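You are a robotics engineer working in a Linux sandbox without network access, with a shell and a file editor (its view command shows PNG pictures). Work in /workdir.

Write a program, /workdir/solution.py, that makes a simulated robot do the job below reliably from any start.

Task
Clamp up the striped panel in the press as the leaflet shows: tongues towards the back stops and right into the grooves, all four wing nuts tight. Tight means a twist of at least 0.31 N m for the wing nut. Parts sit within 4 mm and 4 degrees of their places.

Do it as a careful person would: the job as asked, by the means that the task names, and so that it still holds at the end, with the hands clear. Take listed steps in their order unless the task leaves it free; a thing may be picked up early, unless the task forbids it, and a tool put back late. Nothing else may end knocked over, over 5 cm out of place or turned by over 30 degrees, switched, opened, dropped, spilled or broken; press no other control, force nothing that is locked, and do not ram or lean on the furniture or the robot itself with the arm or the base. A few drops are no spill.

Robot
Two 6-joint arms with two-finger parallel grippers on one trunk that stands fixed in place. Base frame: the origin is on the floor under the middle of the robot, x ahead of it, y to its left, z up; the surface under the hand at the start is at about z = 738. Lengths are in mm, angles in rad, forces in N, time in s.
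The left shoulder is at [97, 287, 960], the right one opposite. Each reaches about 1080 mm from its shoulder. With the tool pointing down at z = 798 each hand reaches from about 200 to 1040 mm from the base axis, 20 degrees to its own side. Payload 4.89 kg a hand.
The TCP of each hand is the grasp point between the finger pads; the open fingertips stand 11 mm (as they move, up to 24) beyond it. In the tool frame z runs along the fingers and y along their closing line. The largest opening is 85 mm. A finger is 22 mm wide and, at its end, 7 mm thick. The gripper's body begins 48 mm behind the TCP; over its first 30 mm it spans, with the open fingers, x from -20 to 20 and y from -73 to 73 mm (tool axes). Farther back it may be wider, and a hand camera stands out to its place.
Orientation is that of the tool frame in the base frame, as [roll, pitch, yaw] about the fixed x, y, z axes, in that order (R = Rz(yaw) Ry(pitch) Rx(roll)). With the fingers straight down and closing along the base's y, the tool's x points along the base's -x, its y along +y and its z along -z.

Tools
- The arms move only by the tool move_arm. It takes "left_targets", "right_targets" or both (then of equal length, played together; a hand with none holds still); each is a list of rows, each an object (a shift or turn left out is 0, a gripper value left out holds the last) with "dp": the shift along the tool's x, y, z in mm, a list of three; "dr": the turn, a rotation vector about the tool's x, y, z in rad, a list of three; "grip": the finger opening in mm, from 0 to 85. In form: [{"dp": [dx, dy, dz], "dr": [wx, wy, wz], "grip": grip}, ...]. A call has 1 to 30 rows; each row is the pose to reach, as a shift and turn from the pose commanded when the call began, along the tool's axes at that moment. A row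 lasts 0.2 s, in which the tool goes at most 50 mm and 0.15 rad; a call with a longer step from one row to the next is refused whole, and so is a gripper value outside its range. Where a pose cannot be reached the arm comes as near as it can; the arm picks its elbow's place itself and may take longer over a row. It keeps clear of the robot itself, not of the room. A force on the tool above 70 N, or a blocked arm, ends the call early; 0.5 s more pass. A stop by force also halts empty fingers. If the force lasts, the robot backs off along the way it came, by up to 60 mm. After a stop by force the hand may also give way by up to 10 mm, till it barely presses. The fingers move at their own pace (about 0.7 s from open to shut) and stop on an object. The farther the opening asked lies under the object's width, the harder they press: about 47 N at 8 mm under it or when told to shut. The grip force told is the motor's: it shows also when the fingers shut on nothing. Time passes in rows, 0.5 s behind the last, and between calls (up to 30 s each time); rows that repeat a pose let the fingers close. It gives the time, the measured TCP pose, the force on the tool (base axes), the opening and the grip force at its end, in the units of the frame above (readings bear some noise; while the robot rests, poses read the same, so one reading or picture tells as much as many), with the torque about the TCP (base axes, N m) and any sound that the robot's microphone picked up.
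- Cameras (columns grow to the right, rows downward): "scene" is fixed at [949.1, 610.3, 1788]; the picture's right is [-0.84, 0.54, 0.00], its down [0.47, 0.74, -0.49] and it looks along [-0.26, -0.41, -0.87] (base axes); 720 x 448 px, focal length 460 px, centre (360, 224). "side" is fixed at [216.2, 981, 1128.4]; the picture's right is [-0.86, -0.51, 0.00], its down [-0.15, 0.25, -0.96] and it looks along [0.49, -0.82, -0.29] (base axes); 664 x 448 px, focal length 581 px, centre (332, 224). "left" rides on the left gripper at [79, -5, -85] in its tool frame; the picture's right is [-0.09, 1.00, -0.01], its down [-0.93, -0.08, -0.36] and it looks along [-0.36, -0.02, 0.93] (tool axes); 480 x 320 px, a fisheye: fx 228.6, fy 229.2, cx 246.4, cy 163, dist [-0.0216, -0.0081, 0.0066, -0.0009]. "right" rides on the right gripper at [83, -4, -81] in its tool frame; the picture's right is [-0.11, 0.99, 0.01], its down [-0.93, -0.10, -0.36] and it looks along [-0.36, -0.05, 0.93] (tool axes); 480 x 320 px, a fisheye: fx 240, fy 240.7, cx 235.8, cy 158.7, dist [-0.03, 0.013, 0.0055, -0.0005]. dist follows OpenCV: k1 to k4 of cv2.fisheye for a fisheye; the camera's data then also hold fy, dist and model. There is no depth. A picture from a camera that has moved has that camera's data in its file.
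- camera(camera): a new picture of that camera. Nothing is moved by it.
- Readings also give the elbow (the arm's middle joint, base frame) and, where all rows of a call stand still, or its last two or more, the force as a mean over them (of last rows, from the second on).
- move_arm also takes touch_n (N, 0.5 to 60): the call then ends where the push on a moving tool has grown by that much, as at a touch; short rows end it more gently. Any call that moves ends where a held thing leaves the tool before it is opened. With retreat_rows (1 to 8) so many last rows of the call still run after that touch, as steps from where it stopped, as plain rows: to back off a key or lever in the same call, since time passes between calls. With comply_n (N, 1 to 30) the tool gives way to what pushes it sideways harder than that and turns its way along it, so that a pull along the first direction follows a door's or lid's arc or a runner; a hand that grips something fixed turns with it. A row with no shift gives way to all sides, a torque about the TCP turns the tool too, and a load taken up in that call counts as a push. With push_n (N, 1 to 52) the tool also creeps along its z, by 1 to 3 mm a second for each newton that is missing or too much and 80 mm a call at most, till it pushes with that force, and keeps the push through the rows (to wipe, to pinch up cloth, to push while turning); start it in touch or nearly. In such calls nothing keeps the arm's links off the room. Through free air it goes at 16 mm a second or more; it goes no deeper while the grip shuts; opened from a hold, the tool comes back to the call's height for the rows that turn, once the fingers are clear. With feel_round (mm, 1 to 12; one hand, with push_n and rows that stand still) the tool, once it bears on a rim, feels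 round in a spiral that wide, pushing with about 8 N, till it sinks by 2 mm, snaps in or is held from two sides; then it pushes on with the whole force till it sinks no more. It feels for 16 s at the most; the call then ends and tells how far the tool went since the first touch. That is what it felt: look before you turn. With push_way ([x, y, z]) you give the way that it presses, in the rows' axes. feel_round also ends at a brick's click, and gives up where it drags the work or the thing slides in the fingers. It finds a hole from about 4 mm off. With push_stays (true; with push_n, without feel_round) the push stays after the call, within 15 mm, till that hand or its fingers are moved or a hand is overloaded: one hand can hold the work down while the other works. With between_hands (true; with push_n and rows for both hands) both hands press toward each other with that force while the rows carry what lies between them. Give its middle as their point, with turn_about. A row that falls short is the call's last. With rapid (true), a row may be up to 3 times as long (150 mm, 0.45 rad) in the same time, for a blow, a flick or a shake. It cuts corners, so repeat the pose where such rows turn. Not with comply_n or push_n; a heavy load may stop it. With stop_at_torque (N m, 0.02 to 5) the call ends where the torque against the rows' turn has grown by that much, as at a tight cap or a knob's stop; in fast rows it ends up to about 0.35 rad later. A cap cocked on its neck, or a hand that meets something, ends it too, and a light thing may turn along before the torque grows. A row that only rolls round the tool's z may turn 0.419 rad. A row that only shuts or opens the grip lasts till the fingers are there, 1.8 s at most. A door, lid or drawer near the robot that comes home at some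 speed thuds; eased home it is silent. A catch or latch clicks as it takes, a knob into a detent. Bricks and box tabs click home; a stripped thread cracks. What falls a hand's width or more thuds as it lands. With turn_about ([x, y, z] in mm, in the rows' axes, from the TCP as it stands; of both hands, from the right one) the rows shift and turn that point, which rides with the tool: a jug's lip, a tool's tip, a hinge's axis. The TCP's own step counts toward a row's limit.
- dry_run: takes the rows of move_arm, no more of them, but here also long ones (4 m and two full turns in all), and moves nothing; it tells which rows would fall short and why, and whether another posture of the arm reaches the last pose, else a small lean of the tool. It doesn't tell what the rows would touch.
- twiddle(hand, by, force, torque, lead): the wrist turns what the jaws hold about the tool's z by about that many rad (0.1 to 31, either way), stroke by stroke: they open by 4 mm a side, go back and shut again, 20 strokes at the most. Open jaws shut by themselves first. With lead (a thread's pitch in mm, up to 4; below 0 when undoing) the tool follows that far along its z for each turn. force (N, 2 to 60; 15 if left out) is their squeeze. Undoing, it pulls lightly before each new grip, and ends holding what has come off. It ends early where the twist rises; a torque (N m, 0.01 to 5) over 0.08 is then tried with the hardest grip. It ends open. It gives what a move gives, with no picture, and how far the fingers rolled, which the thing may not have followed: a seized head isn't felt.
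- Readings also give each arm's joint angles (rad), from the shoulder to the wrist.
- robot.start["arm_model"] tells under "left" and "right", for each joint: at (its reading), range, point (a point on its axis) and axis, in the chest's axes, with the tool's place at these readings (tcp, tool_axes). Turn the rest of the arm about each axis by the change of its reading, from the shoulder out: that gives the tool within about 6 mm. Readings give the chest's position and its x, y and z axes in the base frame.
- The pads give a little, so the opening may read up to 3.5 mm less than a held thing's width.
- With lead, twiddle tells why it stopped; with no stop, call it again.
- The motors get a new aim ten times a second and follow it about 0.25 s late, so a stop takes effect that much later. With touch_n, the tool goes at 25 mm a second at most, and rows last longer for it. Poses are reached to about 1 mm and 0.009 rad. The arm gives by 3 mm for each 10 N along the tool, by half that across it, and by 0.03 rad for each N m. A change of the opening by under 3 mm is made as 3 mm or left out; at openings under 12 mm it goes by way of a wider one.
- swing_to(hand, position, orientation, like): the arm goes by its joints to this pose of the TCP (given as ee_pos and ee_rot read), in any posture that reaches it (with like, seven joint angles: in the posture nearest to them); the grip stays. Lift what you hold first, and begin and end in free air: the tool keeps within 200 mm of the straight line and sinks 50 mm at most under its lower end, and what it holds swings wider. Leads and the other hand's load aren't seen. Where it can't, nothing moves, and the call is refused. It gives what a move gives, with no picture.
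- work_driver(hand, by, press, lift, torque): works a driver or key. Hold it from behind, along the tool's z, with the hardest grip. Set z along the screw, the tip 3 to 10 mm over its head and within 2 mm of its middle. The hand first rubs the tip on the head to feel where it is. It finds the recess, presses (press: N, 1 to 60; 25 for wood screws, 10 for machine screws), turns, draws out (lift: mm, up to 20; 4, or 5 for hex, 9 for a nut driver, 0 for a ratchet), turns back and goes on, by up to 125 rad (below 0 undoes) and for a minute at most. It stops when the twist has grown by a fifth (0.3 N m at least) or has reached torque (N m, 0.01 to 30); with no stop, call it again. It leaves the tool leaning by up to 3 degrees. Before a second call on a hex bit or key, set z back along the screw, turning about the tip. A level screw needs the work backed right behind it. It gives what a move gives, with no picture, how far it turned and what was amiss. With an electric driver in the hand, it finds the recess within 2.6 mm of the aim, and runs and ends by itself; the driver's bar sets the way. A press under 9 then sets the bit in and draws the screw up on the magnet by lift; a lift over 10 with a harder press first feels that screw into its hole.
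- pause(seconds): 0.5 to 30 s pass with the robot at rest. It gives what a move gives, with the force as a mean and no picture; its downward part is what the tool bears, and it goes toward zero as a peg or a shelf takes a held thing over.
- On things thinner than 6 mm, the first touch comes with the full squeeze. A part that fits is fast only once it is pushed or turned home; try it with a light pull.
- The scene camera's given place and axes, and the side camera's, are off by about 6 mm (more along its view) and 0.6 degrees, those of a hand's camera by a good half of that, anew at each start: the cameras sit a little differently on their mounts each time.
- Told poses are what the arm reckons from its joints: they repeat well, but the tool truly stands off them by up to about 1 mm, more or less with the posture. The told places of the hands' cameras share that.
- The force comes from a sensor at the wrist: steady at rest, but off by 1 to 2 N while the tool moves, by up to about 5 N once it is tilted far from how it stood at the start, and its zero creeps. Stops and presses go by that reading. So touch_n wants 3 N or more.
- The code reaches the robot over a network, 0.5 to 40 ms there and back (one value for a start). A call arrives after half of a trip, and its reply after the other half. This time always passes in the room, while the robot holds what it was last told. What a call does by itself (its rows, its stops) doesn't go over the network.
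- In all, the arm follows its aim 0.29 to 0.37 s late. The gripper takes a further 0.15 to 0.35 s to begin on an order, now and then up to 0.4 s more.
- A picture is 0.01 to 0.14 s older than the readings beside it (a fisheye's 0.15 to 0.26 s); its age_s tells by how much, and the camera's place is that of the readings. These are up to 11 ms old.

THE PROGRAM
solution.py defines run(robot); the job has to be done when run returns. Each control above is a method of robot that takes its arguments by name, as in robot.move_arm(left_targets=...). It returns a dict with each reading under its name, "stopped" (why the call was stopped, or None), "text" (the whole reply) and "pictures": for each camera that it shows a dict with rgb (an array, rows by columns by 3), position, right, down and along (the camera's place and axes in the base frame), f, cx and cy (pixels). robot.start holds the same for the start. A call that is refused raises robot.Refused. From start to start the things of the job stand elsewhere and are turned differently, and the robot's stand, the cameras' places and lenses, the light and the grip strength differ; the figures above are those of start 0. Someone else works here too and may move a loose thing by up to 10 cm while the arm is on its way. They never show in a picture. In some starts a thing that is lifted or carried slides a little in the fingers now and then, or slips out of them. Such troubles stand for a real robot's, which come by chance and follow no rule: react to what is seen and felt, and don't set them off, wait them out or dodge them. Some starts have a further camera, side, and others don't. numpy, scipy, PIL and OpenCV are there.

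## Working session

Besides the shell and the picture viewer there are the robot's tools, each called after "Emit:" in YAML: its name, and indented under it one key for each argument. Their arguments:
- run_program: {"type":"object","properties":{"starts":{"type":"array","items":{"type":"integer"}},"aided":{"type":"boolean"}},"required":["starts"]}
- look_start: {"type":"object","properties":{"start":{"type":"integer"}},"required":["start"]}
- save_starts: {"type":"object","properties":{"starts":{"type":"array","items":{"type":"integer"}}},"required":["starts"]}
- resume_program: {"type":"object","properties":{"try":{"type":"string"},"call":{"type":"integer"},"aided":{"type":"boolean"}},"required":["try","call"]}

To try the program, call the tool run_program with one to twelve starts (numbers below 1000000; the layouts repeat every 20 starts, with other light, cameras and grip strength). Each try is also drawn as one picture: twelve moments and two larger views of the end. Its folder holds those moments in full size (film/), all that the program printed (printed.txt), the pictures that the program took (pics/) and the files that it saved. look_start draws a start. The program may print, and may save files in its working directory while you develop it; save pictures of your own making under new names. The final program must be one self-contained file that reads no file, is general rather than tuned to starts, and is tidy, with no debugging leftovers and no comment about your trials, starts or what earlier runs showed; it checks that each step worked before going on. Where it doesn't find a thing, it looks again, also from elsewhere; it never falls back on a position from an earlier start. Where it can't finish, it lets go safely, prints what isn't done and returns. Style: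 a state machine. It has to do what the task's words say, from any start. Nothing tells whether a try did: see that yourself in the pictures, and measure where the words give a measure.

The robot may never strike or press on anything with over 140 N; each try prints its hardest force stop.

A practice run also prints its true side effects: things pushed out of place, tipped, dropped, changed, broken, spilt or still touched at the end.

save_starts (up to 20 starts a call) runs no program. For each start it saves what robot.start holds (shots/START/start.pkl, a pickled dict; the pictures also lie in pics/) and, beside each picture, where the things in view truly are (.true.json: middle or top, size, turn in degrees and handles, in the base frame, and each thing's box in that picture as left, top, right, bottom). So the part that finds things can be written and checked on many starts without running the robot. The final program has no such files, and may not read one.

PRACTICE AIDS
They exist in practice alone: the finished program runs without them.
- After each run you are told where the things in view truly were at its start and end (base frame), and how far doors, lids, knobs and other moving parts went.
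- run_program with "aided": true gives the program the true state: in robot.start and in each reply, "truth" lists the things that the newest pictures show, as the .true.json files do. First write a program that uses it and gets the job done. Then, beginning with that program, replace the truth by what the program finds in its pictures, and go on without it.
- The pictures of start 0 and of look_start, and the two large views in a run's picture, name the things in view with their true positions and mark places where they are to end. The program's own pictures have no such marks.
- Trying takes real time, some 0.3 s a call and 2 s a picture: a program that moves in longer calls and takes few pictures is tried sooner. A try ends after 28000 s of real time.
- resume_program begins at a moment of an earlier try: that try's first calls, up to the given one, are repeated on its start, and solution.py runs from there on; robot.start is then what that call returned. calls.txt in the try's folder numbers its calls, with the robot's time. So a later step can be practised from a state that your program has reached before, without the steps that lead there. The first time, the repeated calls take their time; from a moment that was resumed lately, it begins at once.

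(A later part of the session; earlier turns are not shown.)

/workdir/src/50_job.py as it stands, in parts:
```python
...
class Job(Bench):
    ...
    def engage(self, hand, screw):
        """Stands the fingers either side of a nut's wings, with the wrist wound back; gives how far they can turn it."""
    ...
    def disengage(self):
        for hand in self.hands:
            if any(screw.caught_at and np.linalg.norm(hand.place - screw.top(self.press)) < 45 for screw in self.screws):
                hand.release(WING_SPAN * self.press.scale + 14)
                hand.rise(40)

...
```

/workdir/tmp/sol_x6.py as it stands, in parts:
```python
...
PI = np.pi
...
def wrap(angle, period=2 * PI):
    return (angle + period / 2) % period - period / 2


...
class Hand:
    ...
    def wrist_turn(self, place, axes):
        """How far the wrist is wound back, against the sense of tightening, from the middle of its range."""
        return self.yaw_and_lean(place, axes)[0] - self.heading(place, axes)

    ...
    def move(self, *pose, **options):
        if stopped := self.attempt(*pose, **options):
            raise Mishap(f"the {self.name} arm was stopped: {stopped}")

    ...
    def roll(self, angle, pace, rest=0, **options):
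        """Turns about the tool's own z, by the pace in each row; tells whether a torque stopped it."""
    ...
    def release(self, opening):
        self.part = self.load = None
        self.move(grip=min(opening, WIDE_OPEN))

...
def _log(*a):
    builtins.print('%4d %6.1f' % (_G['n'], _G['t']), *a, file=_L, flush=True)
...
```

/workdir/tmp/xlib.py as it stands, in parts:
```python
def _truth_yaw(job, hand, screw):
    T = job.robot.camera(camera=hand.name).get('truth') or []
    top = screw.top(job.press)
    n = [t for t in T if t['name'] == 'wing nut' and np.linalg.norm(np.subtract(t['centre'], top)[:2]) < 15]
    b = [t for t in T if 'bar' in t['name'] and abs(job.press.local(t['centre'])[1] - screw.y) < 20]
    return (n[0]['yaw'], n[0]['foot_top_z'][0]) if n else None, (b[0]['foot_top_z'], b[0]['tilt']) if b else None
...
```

```bash
cd /workdir && cat >> tmp/xlib.py <<'EOF'
def _sweep(job, hand, screw, plan):
    """plan: list of (angle, limit); the fork stays on the nut"""
    y = _truth_yaw(job, hand, screw)[0]
    if y: screw.yaw += wrap(np.radians(y[0]) - screw.yaw, PI)
    job.engage(hand, screw); hand.release(58)
    w = hand.wrist_turn(hand.aim, hand.aim_axes)
    if w > 1.57: hand.roll(PI, 0.4)
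    hand.move(grip=24, rest=1); zero = hand.torque[2]; slack = 0.0
    for angle, limit in plan:
        sign = np.sign(angle); out = []
        hand.roll(sign * 0.55 - slack, 0.2); slack = sign * 0.72
        for k in range(int(abs(angle) / 0.07) + 3):
            hand.roll(sign * 0.07, 0.13, rest=2); t = hand.torque[2] - zero
            y = _truth_yaw(job, hand, screw); out.append('%d:%.2f' % (y[0][0], t))
            if abs(t) > limit: break
        _log('MARK', screw.name, angle, y[1], ' '.join(out))
    d = wrap(np.radians(y[0][0]) - screw.yaw, PI); screw.yaw += d; screw.turned -= d; screw.twist = 0
EOF
cp tmp/xlib.py tmp/x9.py && cat >> tmp/x9.py <<'EOF'
def exp(job):
    job.misfits = []
    bl, fl, br, fr = job.screws; h = job.right
    _log('MARK', [t for t in job.robot.camera(camera='right')['truth'] if t['name'] == 'wing nut'][:1])
    _sweep(job, h, br, [(-0.25, 9), (0.6, 1.5), (-1.0, 9), (1.6, 1.5)])
    _sweep(job, h, fr, [(-1.0, 9)])
    _sweep(job, h, br, [(0.8, 1.5)])
    _sweep(job, h, fr, [(1.2, 1.2)])
    _sweep(job, h, fr, [(1.2, 1.2), (-1.4, 9)])
    job.disengage()
    return job.withdraw
EOF
python3 build.py resume 020_start92 585 exp tmp/x9.py; cat build.py; ls runs/026_start92/state*
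```

```text
"""build.py [final] | [resume TRY N FIRST [extra.py]]"""
import sys,glob,pickle
s=''.join(open(f).read() for f in sorted(glob.glob('/workdir/src/*.py')))
a=sys.argv[1:]
if a[:1]!=['final']: s+=open('/workdir/dev/trace.py').read()
if a[:1]==['resume']:
    s+='\n_RESUME=%r\n'%pickle.dumps((int(a[2]),pickle.load(open(f'/workdir/runs/{a[1]}/state_{a[2]}.pkl','rb')),a[3]))
    for f in a[4:]: s+=open(f).read()
elif a[:1]==['with']:
    for f in a[1:]: s+=open(f).read()
compile(s,'solution.py','exec'); open('/workdir/solution.py','w').write(s)
runs/026_start92/state_1157.pkl
```

```bash
cd /workdir && wc -l src/*.py && ls runs | tail -20
```

```text
   25 src/00_head.py
  331 src/10_vision.py
  290 src/20_things.py
  196 src/30_hand.py
   98 src/40_grasps.py
  690 src/50_job.py
 1630 total
020_start97
020_start98
020_start99
021_start92
022_start92
023_start92
024_start92
025_start92
026_start92
027_start92
028_start92
029_start92
030_start80
030_start81
030_start82
030_start90
030_start93
030_start95
030_start97
030_start99
```

```bash
cd /workdir && cat src/00_head.py src/30_hand.py src/40_grasps.py
```

```text
"""Clamps up the striped panel: five staves, two bars and four wing nuts go into the press.

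Lengths are in mm and angles in rad. All seeing is done with the hands' cameras, which are first calibrated on the press.
"""
import functools
import itertools

import cv2
import numpy as np
from scipy import ndimage, optimize
from scipy.spatial.transform import Rotation

PI = np.pi
UP = np.array([0.0, 0.0, 1.0])
MOUNT_SPREAD = np.array([4.0, 4.0, 5.0, 0.01, 0.01, 0.01])
WORK_AREA = ((250.0, 1200.0), (-760.0, 800.0))
ROUGH_TABLE_HEIGHT = 738.0


class Mishap(Exception):
    """A step went wrong; it may succeed after a new look at the table."""


class Stuck(Exception):
    """The job cannot be finished."""


# ---------------------------------------------------------------- hands

FINGER_HALF_WIDTH, FINGER_THICKNESS, WIDE_OPEN = 11.0, 12.5, 85.0


def pointing_down(yaw, lean=0.0):
    """Tool axes with the camera behind the direction yaw; lean tips the fingers towards that direction."""
    return turn_z(yaw) @ turn([0.0, -lean, 0.0]) @ np.diag([-1.0, 1.0, -1.0])


def fingertip(gap):
    """How far the fingertips stand beyond the TCP at this opening."""
    return np.sqrt(57.5 ** 2 - (gap / 2 - 5.7) ** 2) - 33.3


def finger_hulls(gap, margin):
    """Corners of convex bodies that hold the fingers and their links, in tool axes."""
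    tip, inner = fingertip(gap) + margin, gap / 2 - margin
    pad = [(inner, tip), (gap / 2 + 8 + margin, tip), (gap / 2 + 15 + margin, tip - 40), (inner, tip - 40)]
    links = [(inner, tip - 40), (gap / 2 + 32 + margin, tip - 44), (80, -95), (0, -95), (0, -72)]
    return [np.array([(x, side * y, z) for x in (-half - margin, half + margin) for y, z in section])
            for side in (-1, 1) for half, section in ((FINGER_HALF_WIDTH, pad), (20, links))]


@functools.lru_cache
def gripper_surface(gap):
    """Points on the outside of the fingers, the camera and the wrist, in tool axes."""
    tip, inner = fingertip(gap), gap / 2
    finger = [(FINGER_HALF_WIDTH, inner, tip), (FINGER_HALF_WIDTH, inner + 7, tip),
              (FINGER_HALF_WIDTH, inner + FINGER_THICKNESS, tip - 19), (14, inner + 14, tip - 35),
              (14, inner + 30, tip - 45), (14, inner + 32.5, tip - 51), (20, 73, -75)]
    fingers = dotted(finger, 3.0)[:, None] * grid(np.linspace(-1, 1, 5), [-1, 1], [1]).reshape(-1, 3)
    around = np.array([turn_z(angle)[0] for angle in np.arange(0, 2 * PI, 0.35)])
    wrist = np.concatenate([around * radius - UP * back for back, radius in ((80, 40), (130, 45), (200, 55), (280, 55))])
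    camera = [80, -4, -85] + 30 * unit(grid(*[np.linspace(-1, 1, 4)] * 3).reshape(-1, 3))
    return np.concatenate([fingers.reshape(-1, 3), wrist, camera])


class Hand:
    """One arm with its gripper and camera. Poses are in the base frame."""

    BASE, SIDE_OFFSET, WRIST_OFFSET, TOOL_LENGTH, ARM_LENGTH, WRIST_RANGE = (60.0, 420.0), 134.0, 100.0, 242.0, 817.0, 2.85

    def __init__(self, robot, name):
        self.robot, self.name = robot, name
        self.side = 1 if name == "left" else -1
        self.base = np.array(robot.start["chest position"]) + [self.BASE[0], self.side * self.BASE[1], 0.0]
        self.mount, self.table_tone = np.zeros(6), np.zeros(3)
        self.sight = 0.0  # how far from the fingers the camera sees along a stave that they hold
        self.press = None  # the press, where this arm reckons it to be
        self.part = self.load = None  # the part in the fingers, and its body in tool axes
        self.note(robot.start)
        self.aim, self.aim_axes = self.place, self.axes

    def note(self, reply):
        self.place = np.array(reply[f"{self.name}_ee_pos"], float)
        self.axes = Rotation.from_euler("xyz", reply[f"{self.name}_ee_rot"]).as_matrix()
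        self.force = np.array(reply[f"{self.name}_force"], float)
        self.torque = np.array(reply[f"{self.name}_ft_torque"], float)
        self.gap = float(reply[f"{self.name}_finger_gap"])

    def heading(self, place, axes=None):
        """The direction in which the arm stretches for this pose; the wrist's range is centred on it."""
        wrist = np.asarray(place) - self.base - (0 if axes is None else self.TOOL_LENGTH * axes[:, 2])
        return np.arctan2(wrist[1], wrist[0]) + self.side * np.arcsin(min(self.SIDE_OFFSET / np.hypot(*wrist[:2]), 1.0))

    def wrist(self, place, axes):
        """How far the end of the forearm lies ahead of the shoulder and above it, for this pose."""
        ahead, across = turn_z(self.heading(place, axes)).T[:2]
        wrist = place - self.base - self.TOOL_LENGTH * axes[:, 2] - self.WRIST_OFFSET * unit(np.cross(axes[:, 2], across))
        return wrist @ ahead, wrist[2]

    def spare_reach(self, place, axes):
        """By how much the arm could stretch beyond this pose."""
        return self.ARM_LENGTH - np.hypot(*self.wrist(place, axes))

    def wrist_turn(self, place, axes):
        """How far the wrist is wound back, against the sense of tightening, from the middle of its range."""
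        return self.yaw_and_lean(place, axes)[0] - self.heading(place, axes)

    def reaches(self, place, axes, lift=0.0):
        """Whether the arm gets to this pose with its forearm well up, and from there straight up by lift."""
        return (min(self.spare_reach(place + UP * rise, axes) for rise in (0.0, lift)) > 8
                and abs(self.wrist_turn(place, axes)) < self.WRIST_RANGE
                and self.base[2] + self.wrist(place, axes)[1] > place[2] + 85)

    def within_reach(self, place, axes):
        """The pose, drawn in towards the shoulder as far as the arm's length demands."""
        inwards = -turn_z(self.heading(place, axes))[:, 0]
        return place + inwards * 1.2 * max(8 - self.spare_reach(place, axes), 0.0), axes

    def yaw_and_lean(self, place, axes):
        sine = np.cross(-UP, axes[:, 2])
        lean = unit(sine) * np.arctan2(np.linalg.norm(sine), -axes[2, 2])
        upright = turn(-lean) @ axes
        heading = self.heading(place, axes)
        return heading + wrap(np.arctan2(-upright[1, 0], -upright[0, 0]) - heading), lean

    def path(self, start, end, step=46.0, roll=0.128):
        """Poses, a row apart, along the straight way between two poses; the wrist keeps within its range."""
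        (yaw0, lean0), (yaw1, lean1) = self.yaw_and_lean(*start), self.yaw_and_lean(*end)
        angle = np.hypot(yaw1 - yaw0, np.linalg.norm(lean1 - lean0))
        count = max(1, int(np.ceil(max(np.linalg.norm(end[0] - start[0]) / step, angle / roll))))
        return [(start[0] + (end[0] - start[0]) * share,
                 turn(lean0 + (lean1 - lean0) * share) @ pointing_down(yaw0 + (yaw1 - yaw0) * share))
                for share in np.arange(1, count + 1) / count]

    def play(self, poses, grip=None, **options):
        """Runs the poses as rows; gives why the arm stopped early, or None."""
        for first in range(0, len(poses), 30):
            chunk = poses[first:first + 30]
            rows = [{"dp": ((place - self.aim) @ self.aim_axes).tolist(), "dr": rotvec(self.aim_axes.T @ axes).tolist()}
                    for place, axes in chunk]
            if grip is not None:
                rows[0]["grip"] = float(grip)
            reply = self.robot.move_arm(**{f"{self.name}_targets": rows}, **options)
            self.note(reply)
            short = np.linalg.norm(self.place - chunk[-1][0]) + 100 * np.linalg.norm(rotvec(self.axes.T @ chunk[-1][1]))
            stopped = reply["stopped"] or ("out of reach" if short > (5 if "out of reach" in reply["text"] else 60) else None)
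            if stopped:
                self.aim, self.aim_axes = self.place, self.axes
                if "row's line" in stopped:
                    self.aim_axes = min(chunk, key=lambda pose: np.linalg.norm(pose[0] - self.place))[1]
                return stopped
            self.aim, self.aim_axes = chunk[-1]
        return None

    def attempt(self, place=None, axes=None, via=(), step=46.0, roll=0.128, rest=0, **options):
        """Goes through the poses in via to a pose and stands there for so many rows; gives why it stopped, or None."""
        end = (self.aim if place is None else np.array(place, float), self.aim_axes if axes is None else axes)
        stations = [(self.aim, self.aim_axes), *via, end]
        poses = [pose for start, stop in zip(stations, stations[1:]) for pose in self.path(start, stop, step, roll)]
        stopped = self.play(poses + [end] * rest, **options)
        if self.part and (self.gap < 10 or "left the tool" in (stopped or "")):
            kind, self.part, self.load = self.part.kind, None, None
            raise Mishap(f"the {kind} slipped out of the fingers")
        return stopped

    def move(self, *pose, **options):
        if stopped := self.attempt(*pose, **options):
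            raise Mishap(f"the {self.name} arm was stopped: {stopped}")

    def feel(self, way, force, step=2.0):
        """Goes along a way until something pushes back with this force; tells whether it did."""
        return self.attempt(self.aim + way, step=step, touch_n=force) is not None

    def roll(self, angle, pace, rest=0, **options):
        """Turns about the tool's own z, by the pace in each row; tells whether a torque stopped it."""
        count = int(abs(angle) / pace) + 1
        shares = np.minimum(np.arange(1, count + rest + 1) / count, 1.0)
        stopped = self.play([(self.aim, self.aim_axes @ turn_z(angle * share)) for share in shares], **options) or ""
        if stopped and "torque grew" not in stopped and "left the tool" not in stopped:
            raise Mishap(f"the {self.name} arm was stopped: {stopped}")
        return "torque grew" in stopped

    def feel_round(self, radius):
        """Presses down lightly and searches in a spiral until the load sinks into place."""
        self.note(self.robot.move_arm(**{f"{self.name}_targets": [{}, {}]}, push_n=6, feel_round=radius,
                                      push_way=(-UP @ self.aim_axes).tolist()))
        self.aim, self.aim_axes = self.place, self.axes

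    def rise(self, height, **options):
        self.move(*self.within_reach(self.aim + UP * height, self.aim_axes), **options)

    def release(self, opening):
        self.part = self.load = None
        self.move(grip=min(opening, WIDE_OPEN))

    def hold(self, body):
        """Notes where the body in the fingers is now."""
        self.load = Body(body.shape, (body.place - self.place) @ self.axes, self.axes.T @ body.axes, body.scale)

    def held_body(self):
        return Body(self.load.shape, self.place + self.axes @ self.load.place, self.axes @ self.load.axes, self.load.scale)

    def outside(self, gap):
        """Points on the hand and its load, in tool axes."""
        return np.concatenate([gripper_surface(round(gap))] + ([self.load.surface()] if self.load else []))

    def look(self):
        """A picture with the fingers masked out; the arm should have come to rest."""
        reply = self.robot.camera(camera=self.name)
        view = View(reply["pictures"][self.name], self.mount, self.table_tone)
        line = grid(np.arange(130), [0], [6]).reshape(-1, 3)
        self.sight = line[view.sees(view.project(self.place + line @ self.axes.T)), 0].max()
        for corners in finger_hulls(self.gap, 1.5 if self.mount.any() else 6.0):
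            view.hide(self.place + corners @ self.axes.T)
        return view


def tool_pose(load, body):
    """The pose of the tool that brings a load, given in tool axes, to where the body is."""
    axes = body.axes @ load.axes.T
    return body.place - axes @ load.place, axes


# ---------------------------------------------------------------- parts and how to take them

class Part:
    """A loose part. Once a stave is inspected, its body's y points to the edge that has to face the back stops."""

    def __init__(self, kind, body, level=0.0):
        self.kind, self.body = kind, body
        self.level = level  # how far above the table the face is on which it lies
        self.inspected = kind == "bar"
        self.groove = None  # how clearly a stave's other edge shows a groove

    @property
    def tongued(self):
        return self.body.shape is TONGUED_STAVE

    @property
    def tipped(self):
        return self.body.tilt > 0.5


class Grasp:
    """A way to hold a part: the fingers close over a width round a point and reach down to a height above its foot."""

    def __init__(self, point, yaw, lean, width, play, tip_height, fit_for_work):
        self.axes = pointing_down(yaw, lean)
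        depth = (point[2] - tip_height - FINGER_HALF_WIDTH * abs(np.sin(lean))) / np.cos(lean)
        self.offset = point + self.axes[:, 2] * (depth - fingertip(width))
        self.width, self.opening = width, width + 2 * play
        self.fit_for_work = fit_for_work
        self.awkwardness = 4 * abs(lean) + abs(point[0]) / 100 + tip_height / 5 - play / 2

    def pose(self, body):
        return body.place + body.axes @ self.offset, body.axes @ self.axes


def stick_grasps(hand, part):
    """For work a stave or bar is held so that one end lies in the camera's sight; any other hold serves to shift it."""
    scale = part.body.scale
    tongue = TONGUE if part.tongued else 0.0
    width, tip_heights = (BAR_WIDTH, (4.0, 8.0, 11.0)) if part.kind == "bar" else (STAVE_WIDTH + tongue, (3.0, 5.0))
    holds = [(np.clip(hand.sight - 12, 78 * scale, 98), 0.0)] + [(from_end, lean) for from_end in range(16, 245, 19) for lean in (0.0, 0.3)]
    for (from_end, lean), yaw, play, tip_height in itertools.product(holds, (0.0, PI), (5.0, 2.5), tip_heights):
        point = np.array([(from_end - HALF_LENGTH * scale) * np.cos(yaw), tongue / 2 * scale, 12.0])
        yield Grasp(point, yaw, lean, width * scale, play, tip_height, (from_end, lean) == holds[0])


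def nut_grasps(part, work_lean):
    """A nut is held by its hub or its wing tips; for work, with the lean that the arm needs at the stud."""
    scale = part.body.scale
    for lean, yaw, play in itertools.product([work_lean, *np.arange(-0.6, 0.61, 0.1)], (0.0, PI), (6.0, 3.5)):
        corner = turn_z(yaw)[:, 0] * np.clip(25 * lean, -6, 6)
        yield Grasp(corner + UP * 8, yaw, lean, 2 * HUB_RADIUS * scale, play, 2.0, lean is work_lean)
        yield Grasp(UP * 17 * scale, yaw + PI / 2, lean, WING_SPAN * scale, play, 6.0, lean is work_lean)


def righting_lean(load_axes):
    """The lean of the tool that brings a load, with these axes in the tool's, nearest to upright."""
    return max((-1.05, 0.45), key=lambda lean: (pointing_down(0.0, lean) @ load_axes)[2, 2])


def tipped_nut_grasps(part):
    """A tipped nut is held by its wing tips, at best with a lean from which the hand can swing it upright."""
    nut = part.body
    foot = np.r_[nut.world([0, 0, WING_TIP_HEIGHT])[:2], nut.world(NUT_CORNERS)[:, 2].min()]
    ground = Body(NUT, foot, turn_z(nut.yaw), nut.scale)
    for lean, yaw, play in itertools.product(np.arange(-0.45, 0.46, 0.15), (PI / 2, -PI / 2), (7.0, 4.0)):
        grasp = Grasp(turn_z(yaw)[:, 0] * 16 * lean + UP * 4, yaw, lean, WING_SPAN * nut.scale, play, 0.3, False)
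        place, axes = grasp.pose(ground)
        grasp.offset, grasp.axes = (place - nut.place) @ nut.axes, nut.axes.T @ axes
        grasp.awkwardness = -4 * (pointing_down(0.0, righting_lean(grasp.axes.T)) @ grasp.axes.T)[2, 2] - play / 4
        yield grasp


class Screw:
    """A stud of the press, and the state of the nut on it."""

    PITCH = 1.25

    def __init__(self, x, y):
        self.x, self.y = x, y
        self.yaw = None  # the direction of the nut's wings
        self.caught_at = None  # the height of the nut's foot when it took the thread
        self.turned = 0.0
        self.twist = 0.0
        self.tight = False

    @property
    def name(self):
        return f"{'back' if self.x > 0 else 'front'} {'left' if self.y > 0 else 'right'}"

    def top(self, press):
        return press.world([self.x, self.y, STUD_TOP])

    def nut(self, press):
        height = self.caught_at - self.turned * self.PITCH / (2 * PI)
        return Body(NUT, [*self.top(press)[:2], height], turn_z(self.yaw), press.scale)
```

```bash
cd /workdir && sed -n 1,350p src/50_job.py
```

```text
# ---------------------------------------------------------------- the workbench: seeing, carrying, taking and laying down

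class Bench:
    """Both hands, and what is known about the things on the table."""

    SURVEY_POSTS = (((780, 250, 352, 0.25), (800, 480, 352, 0.25), (540, 480, 352, 0.0), (500, 200, 352, -0.1)),
                    ((700, 60, 340, 0.0), (850, 380, 300, 0.1), (680, 590, 280, 0.0), (460, 380, 280, -0.2),
                     (480, 60, 280, -0.2)))

    def __init__(self, robot):
        self.hands = self.left, self.right = Hand(robot, "left"), Hand(robot, "right")
        self.press = self.leaflet = None
        self.loose = []
        self.staves, self.bars = [], []  # the bodies that lie in the press
        self.screws = [Screw(x, y) for y in (RAIL_Y, -RAIL_Y) for x in (STUD_X, -STUD_X)]
        self.phantoms = []  # places where a close look showed nothing

    @property
    def table(self):
        return self.press.place[2] if self.press else ROUGH_TABLE_HEIGHT

    def fixtures(self):
        """The bodies that must not be touched in passing."""
        nuts = [screw.nut(self.press) for screw in self.screws if screw.caught_at]
        return [body for body in (self.press, self.leaflet) if body] + self.staves + self.bars + nuts

    def neighbours(self, part):
        return [other.body for other in self.loose if other is not part]

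    def park(self, hand):
        place = np.array([480.0, hand.side * 480.0, self.table + 352])
        if np.linalg.norm(hand.aim - place) > 30:
            hand.move(place, pointing_down(0.0), via=self.route(hand, (place, pointing_down(0.0)), hand.gap))

    def route(self, hand, end, gap):
        """The stations of the lowest way to a pose that passes well above everything."""
        start, outside = (hand.aim, hand.aim_axes), hand.outside(gap)
        bodies = self.fixtures() + self.neighbours(hand.part)
        for height in np.arange(max(start[0][2], end[0][2]), self.table + 450, 20):
            via = [hand.within_reach(np.r_[place[:2], height], axes) for place, axes in (start, end)]
            swept = np.concatenate([place + outside @ axes.T for place, axes in [via[0], *hand.path(*via, 25.0, 0.17)]])
            if swept[:, 2].min() > self.table + 48 and clearance(swept, bodies) > 14:
                return [pose for pose, near in zip(via, (start, end)) if np.linalg.norm(pose[0] - near[0]) > 1]
        raise Stuck(f"there is no free way for the {hand.name} hand")

    def travel(self, hand, place, axes, grip=None, rest=3):
        self.park(self.left if hand is self.right else self.right)
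        end = hand.within_reach(np.array(place, float), axes)
        hand.move(*end, via=self.route(hand, end, max(hand.gap, grip or 0)), grip=grip, rest=rest)

    def look_from(self, hand, place, yaw, lean=0.0):
        self.travel(hand, place, pointing_down(yaw, lean), grip=WIDE_OPEN)
        return hand.look()

    def look_at(self, hand, place, axes, height):
        """A picture from at least this height over a place, and higher where something stands in the way."""
        place = np.r_[place[:2], self.table + height]
        while place[2] < self.table + 350 and clearance(place + hand.outside(WIDE_OPEN) @ axes.T, self.fixtures()) < 15:
            place[2] += 10
        self.travel(hand, place, axes, grip=WIDE_OPEN)
        return hand.look()

    def hands_for(self, place):
        """Both hands, the one that gets to a place more easily first."""
        return sorted(self.hands, key=lambda hand: -hand.spare_reach(place, pointing_down(0.0)))

    def calibrate(self, hand):
        """Fits the press, and with it the true place of the hand's camera, to pictures from all round."""
        for x, y in ((690, 30), (760, -60), (620, 110)):
            views = [self.look_from(hand, [x, hand.side * y, self.table + 372], 0.0)]
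            press = self.press or find_press(views[0], self.table)
            if not press:
                continue
            for *offset, yaw, lean in ((-20, 0, 195, 1.5, 0.0), (-90, -70, 145, 0.8, 0.3), (-130, 0, 135, 0.0, 0.6),
                                       (-90, 70, 145, -0.8, 0.3), (-20, 0, 195, -1.5, 0.0), (0, 0, 165, 0.0, -0.25)):
                views.append(self.look_from(hand, press.place + offset, yaw, lean))
            press, support = fit(press, views, [20, 20, 20, 0, 0, 0.1, 0.05], (12, 8, 5, 3, 2, 2), mount=hand.mount)
            if support > 0.7:
                self.press = hand.press = press
                return
            hand.mount[:] = 0.0
        raise Stuck("the press was not found")

    def survey_views(self, posts):
        views = []
        for hand in self.hands:
            own = [self.look_from(hand, [x, hand.side * y, self.table + height], 0.0, lean) for x, y, height, lean in posts]
            if not hand.table_tone.any():
                plan = Plan(own, ((400, 900), sorted((hand.side * 150, hand.side * 600))), self.table, 8.0)
                hand.table_tone[:] = np.median(plan.tones[plan.seen], axis=0)
            views += own
        self.leaflet = find_leaflet(views, self.press) or self.leaflet
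        for view, body in itertools.product(views, self.fixtures()):
            if body is not self.press:
                view.hide(body.corners)
        return views

    def survey(self, wanted):
        """Finds the loose parts, so many of each kind; where some are missing, it looks from further places."""
        views = []
        for posts, least in zip(self.SURVEY_POSTS, (0.3, 0.1)):
            views += self.survey_views(posts)
            found, missing = [], list(wanted)
            for find, needed in ((find_sticks, least + 0.2), (find_nuts, least)):
                sightings = [(clearness * self.credit(body), kind, body)
                             for clearness, kind, body in find(views, WORK_AREA, self.table, self.press.scale)]
                for clearness, kind, body in sorted(sightings, key=lambda entry: -entry[0]):
                    taken = self.fixtures() + [part.body for part in found]
                    if kind in missing and clearness > needed and clearance(body.middle, taken) > 7:
                        missing.remove(kind)
                        found.append(self.known_part(kind, body))
            if not missing:
                break
        self.loose = found

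    def credit(self, body):
        """A sighting counts for less far out from the press, and where a close look has shown nothing."""
        letdowns = sum(np.linalg.norm(body.middle - place) < 12 for place in self.phantoms)
        return ramp(np.linalg.norm(body.place - self.press.place), 760, 600) * 0.7 ** letdowns

    def known_part(self, kind, body):
        """The part from before if it still lies there, so that it need not be inspected again."""
        for part in self.loose:
            if (part.kind == kind and np.linalg.norm(part.body.place - body.place) < 7
                    and abs(wrap(part.body.yaw - body.yaw, PI)) + abs(part.body.tilt - body.tilt) < 0.1):
                return part
        return Part(kind, body)

    def relocate(self, hand, part, views, leeway):
        """Fits a part to close pictures; it must lie within the leeway of where it was seen before."""
        before, floor = part.body, hand.press.place[2] + part.level
        if part.tipped:
            body, share = NutMatch(views, before.middle).fit(before)
            there = share > 0.2
        elif part.kind == "nut":
            area = [(middle - 30, middle + 30) for middle in before.place[:2]]
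            guesses = [body.turned(yaw=PI * (np.cos(body.yaw - before.yaw) < 0))
                       for clearness, body in find_standing_nuts(views, area, floor, before.scale) if clearness > 0.45]
            guesses = guesses or [before.shifted(z=floor - before.place[2])]
            body, support = best_fit(guesses, views, [2, 2, 0, 0, 0, 0.1, 0], (3, 2, 2), [self.press])
            there = support > 0.5 and NutMatch(views, body.middle).share(body) > 0.15
        else:
            guesses = [before.shifted(y=shift, z=floor - before.place[2]) for shift in (0.0, -2.5, 2.5)]
            body, support = best_fit(guesses, views, [5, 3, 0, 0, 0, 0.03, 0], (3, 2, 2), [self.press])
            there = support > 0.5
        if not there or np.linalg.norm(body.place - before.place) > leeway:
            self.miss(part)
        part.body = body

    def miss(self, part):
        self.phantoms.append(part.body.middle)
        self.loose.remove(part)
        raise Mishap(f"the {part.kind} is not where it was seen")

    def inspect_nut(self, part):
        """Looks at a nut from three sides, to tell how it lies."""
        place = part.body.middle
        hand = self.hands_for(place)[0]
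        views = []
        for yaw, back, height in ((1.6, 0, 115), (0.0, 60, 130), (-1.6, 0, 115)):
            axes = pointing_down(hand.heading(place) + yaw)
            views.append(self.look_at(hand, place - back * axes[:, 0], axes, part.level + height))
        body, share = identify_nut(views, np.r_[place[:2], hand.press.place[2] + part.level], part.body.scale)
        if share < 0.25:
            self.miss(part)
        part.body, part.inspected = body, True

    def inspect_stave(self, part):
        """Looks at a stave from above and from both sides, to tell its edges apart."""
        hand = self.hands_for(part.body.place)[0]
        part.body = part.body.turned(yaw=PI * (np.cos(part.body.yaw - hand.heading(part.body.place)) < 0))
        place, yaw = part.body.place, part.body.yaw
        heading = hand.heading(place)
        views = {}
        for side in (1, 0, -1):
            facing = heading + np.clip(wrap(yaw - heading) - side * PI / 2, -2.5, 2.5)
            views[side] = self.look_at(hand, place - (not side) * 20 * part.body.axes[:, 0],
                                       pointing_down(facing, 0.6 * abs(side)), 112)
        self.relocate(hand, part, list(views.values()), 12)
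        others = self.fixtures() + self.neighbours(part)
        tongue = {side: tongue_sign(views[0], part.body, side, others) for side in (1, -1)}
        groove = {side: groove_sign(views[side], part.body, side, others) for side in (1, -1)}
        tongued = abs(tongue[1] - tongue[-1]) > 0.25
        back = max(tongue, key=tongue.get) if tongued else min(groove, key=groove.get)
        part.body = part.body.turned(yaw=PI * (back < 0))
        part.body.shape = TONGUED_STAVE if tongued else PLAIN_STAVE
        part.groove = groove[-back]
        if part.kind == "walnut":
            part.inspected = tongued
        else:
            part.inspected = np.isfinite(part.groove) if tongued else part.groove - groove[back] > 0.06

    def roominess(self, part, grasp):
        """How much room the open hand has at a grasp, up to a comfortable 4 mm; a loose neighbour may be grazed."""
        place, axes = grasp.pose(part.body)
        points = place + gripper_surface(round(grasp.opening)) @ axes.T
        return min(4.0, clearance(points, self.fixtures()), 2.5 + clearance(points, self.neighbours(part)) / 2)

    def best_grasp(self, part, choices):
        """Of the pairs of hand and grasp within reach, the roomiest and handiest, with its room."""
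        rated = [(hand, grasp, self.roominess(part, grasp))
                 for hand, grasp in choices if hand.reaches(*grasp.pose(part.body), lift=60)]
        return max(rated, key=lambda entry: 2 * entry[2] - entry[1].awkwardness, default=(None, None, -np.inf))

    def pick(self, hand, part, grasp):
        """Takes a part, looking at it anew at each stage of the way down."""
        place, axes = grasp.pose(part.body)
        self.relocate(hand, part, [self.look_at(hand, place, axes, part.level + 115)], 12)
        place, axes = grasp.pose(part.body)
        hand.move(grip=grasp.opening)
        hand.move(place + UP * 30, axes, via=[hand.within_reach(np.r_[place[:2], hand.aim[2]], axes)], step=25, rest=3)
        self.relocate(hand, part, [hand.look()], 4)
        if hand.feel(grasp.pose(part.body)[0] - hand.aim, 8, step=4):
            raise Mishap(f"the fingers met something beside the {part.kind}")
        hand.move(rest=1)
        self.relocate(hand, part, [hand.look()], 4)
        hand.move(grip=0, rest=1)
        if abs(hand.gap - grasp.width) > 3:
            hand.release(grasp.opening)
            self.loose.remove(part)
            raise Mishap(f"the {part.kind} has another width than it seemed to have")
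        self.loose.remove(part)
        hand.part = part
        hand.hold(part.body)
        nominal = Body(part.body.shape, -grasp.offset @ grasp.axes, grasp.axes.T, part.body.scale)
        hand.load.place[1], hand.load.axes = nominal.place[1], nominal.axes
        self.lift(hand)

    def lift(self, hand):
        """Lifts the load, after drawing it out from under the panel's overhang if it lies there."""
        column = hand.held_body().surface()[:, None] + np.outer((15, 30, 45, 60), UP)
        draws = np.outer(np.arange(0, 200, 4), -self.press.axes[:, 1])
        draw = next(draw for draw in draws if clearance(column + draw, self.staves) > 5)
        if draw.any():
            hand.move(hand.aim + draw + UP * 2, step=4, rest=1)
        hand.rise(60, step=20)

    def sight_load(self, hand, view):
        """Sees how the part sits in the fingers, where it may have slid."""
        held = hand.held_body()
        between_pads = abs(hand.load.axes[1]).round()
        spread = np.r_[6 - 5.3 * between_pads, 0.01 + 0.1 * between_pads, 0]
        body, support = fit(held, [view], np.minimum(spread, [1, 1, 0.1, 1, 1, 1, 0]), (4, 3, 2))
        slid = [held.shifted(*hand.load.axes.T @ [x, 0, z]) for z in (0, 6) for x in (0, -4, 4, -8, 8, -12, 12)]
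        guesses = [held] + [guess for guess in slid[1:] if view.project(guess.corners)[:, 1].min() > 8]
        other, other_support = best_fit(guesses, [view], spread, (8, 5, 3, 2))
        if max(support, other_support) < 0.55:
            raise Mishap(f"the {hand.part.kind} sits askew in the fingers")
        hand.hold(other if other_support > support + 0.08 else body)

    def bring(self, hand, target, height):
        """Carries the load to a height over its target in the press, and lines it up there by sight."""
        place, axes = tool_pose(hand.load, target)
        self.travel(hand, place + UP * (height + 12), axes)
        view = hand.look()
        self.sight_load(hand, view)
        press, _ = fit(hand.press, [view], [1, 1, 0.5, 0, 0, 0.003, 0], (4, 2, 2), [hand.held_body(), *self.staves, *self.bars])
        above = Body(target.shape, press.world(hand.press.local(target.place)) + UP * height,
                     press.axes @ hand.press.axes.T @ target.axes, target.scale)
        hand.move(*tool_pose(hand.load, above), step=10, rest=1)
        for _ in range(3):
            error = (above.place - hand.held_body().place) * [1, 1, 0]
            if np.linalg.norm(error) < 0.35:
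                break
            hand.move(hand.aim + 0.8 * error, rest=1)

    def lower(self, hand, target, force=5):
        """Lowers the load until it bears; gives by how much it then stands above its target."""
        hand.feel(-UP * (hand.held_body().place[2] - target.place[2] + 8), force)
        return hand.held_body().place[2] - target.place[2]

    def free_spot(self, hand):
        """A place on the table in front of the press where the load can be laid with room all round."""
        spots, bodies = [], self.fixtures() + self.neighbours(None)
        for y, x, yaw in itertools.product((0, 70, -70, 140, -140, 210, -210, 280), (-225, -285), (PI / 2, -PI / 2)):
            spot = Body(hand.load.shape, hand.press.place + hand.press.axes @ [x, y, 0], turn_z(hand.press.yaw + yaw), hand.load.scale)
            if hand.part.tipped:
                spot.axes = pointing_down(spot.yaw, righting_lean(hand.load.axes)) @ hand.load.axes
                spot.place[2] += spot.place[2] - spot.world(NUT_CORNERS)[:, 2].min()
            place, axes = tool_pose(hand.load, spot)
            if hand.reaches(place, axes, lift=60):
                spots.append((min(clearance(place + hand.outside(hand.gap) @ axes.T, bodies), 60), spot))
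        if not spots:
            raise Stuck(f"there is no place to lay the {hand.part.kind} down")
        return max(spots, key=lambda entry: entry[0])[1]

    def put_aside(self, hand):
        """Lays the load at a free place; a tipped nut is swung as far upright as the hand can lean."""
        part, spot = hand.part, self.free_spot(hand)
        place, axes = tool_pose(hand.load, spot)
        self.travel(hand, place + UP * 30, axes, rest=1)
        self.lower(hand, spot)
        part.body, part.level, part.inspected = spot, 0.0, part.inspected and not part.tipped
        self.loose.append(part)
        hand.release(hand.gap + 20)
        hand.rise(60)

    def shift(self, part):
        """Brings a part that is tipped or hard to get at to a free place, where both hands reach it."""
        def grasps(hand):
            if part.kind != "nut":
                return stick_grasps(hand, part)
            return tipped_nut_grasps(part) if part.tipped else nut_grasps(part, 0.0)

        hand, grasp, room = self.best_grasp(part, [(hand, grasp) for hand in self.hands_for(part.body.place) for grasp in grasps(hand)])
        if room < -1:
            raise Stuck(f"a {part.kind} lies where no hand can take it")
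        self.pick(hand, part, grasp)
        self.put_aside(hand)

    def fetch(self, parts, hands, grasps, targets):
        """Takes one of the parts so that it can go to one of its targets; gives the hand and the target.

        Where none can be taken so, one is shifted to a free place instead, and None is given.
        """
        def target_for(hand, grasp):
            target = min(targets(hand.press), key=lambda body: abs(hand.wrist_turn(*grasp.pose(body))))
            return target if hand.reaches(*grasp.pose(target), lift=30) else None

        for part in parts:
            ranked = [hand for hand in self.hands_for(part.body.place) if hand in hands]
            hand, grasp, room = self.best_grasp(part, [(hand, grasp) for hand in ranked for grasp in grasps(hand, part)
                                                       if grasp.fit_for_work and target_for(hand, grasp)])
            if room > 2:
                self.pick(hand, part, grasp)
                return hand, target_for(hand, grasp)
        self.shift(parts[0])
        return None


# ---------------------------------------------------------------- the job, as a state machine

class Job(Bench):
    """Each state is a method that does one step, checks it and gives the next state."""

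    STAVE_KINDS = ("pine", "walnut", "pine", "walnut", "pine")
    BED = 36.0  # the height at which the staves bear on the rails
    SPANNER_GAP, BACKLASH = 24.0, 0.68  # the fingers turn a nut like a fork, standing either side of its wings
    FREE_RUN = 7 * PI  # so far a nut turns without reaching the bar
    SNUG, TIGHT = 0.12, 1.2  # N m; hand-tight is well over the 0.31 asked for, and draws the bar flat
    PATIENCE = 14

    def __init__(self, robot):
        super().__init__(robot)
        self.robot = robot
        self.misfits = []  # how far each stave on the rails is from the fence, and from its seat
        self.mishaps = 0
```

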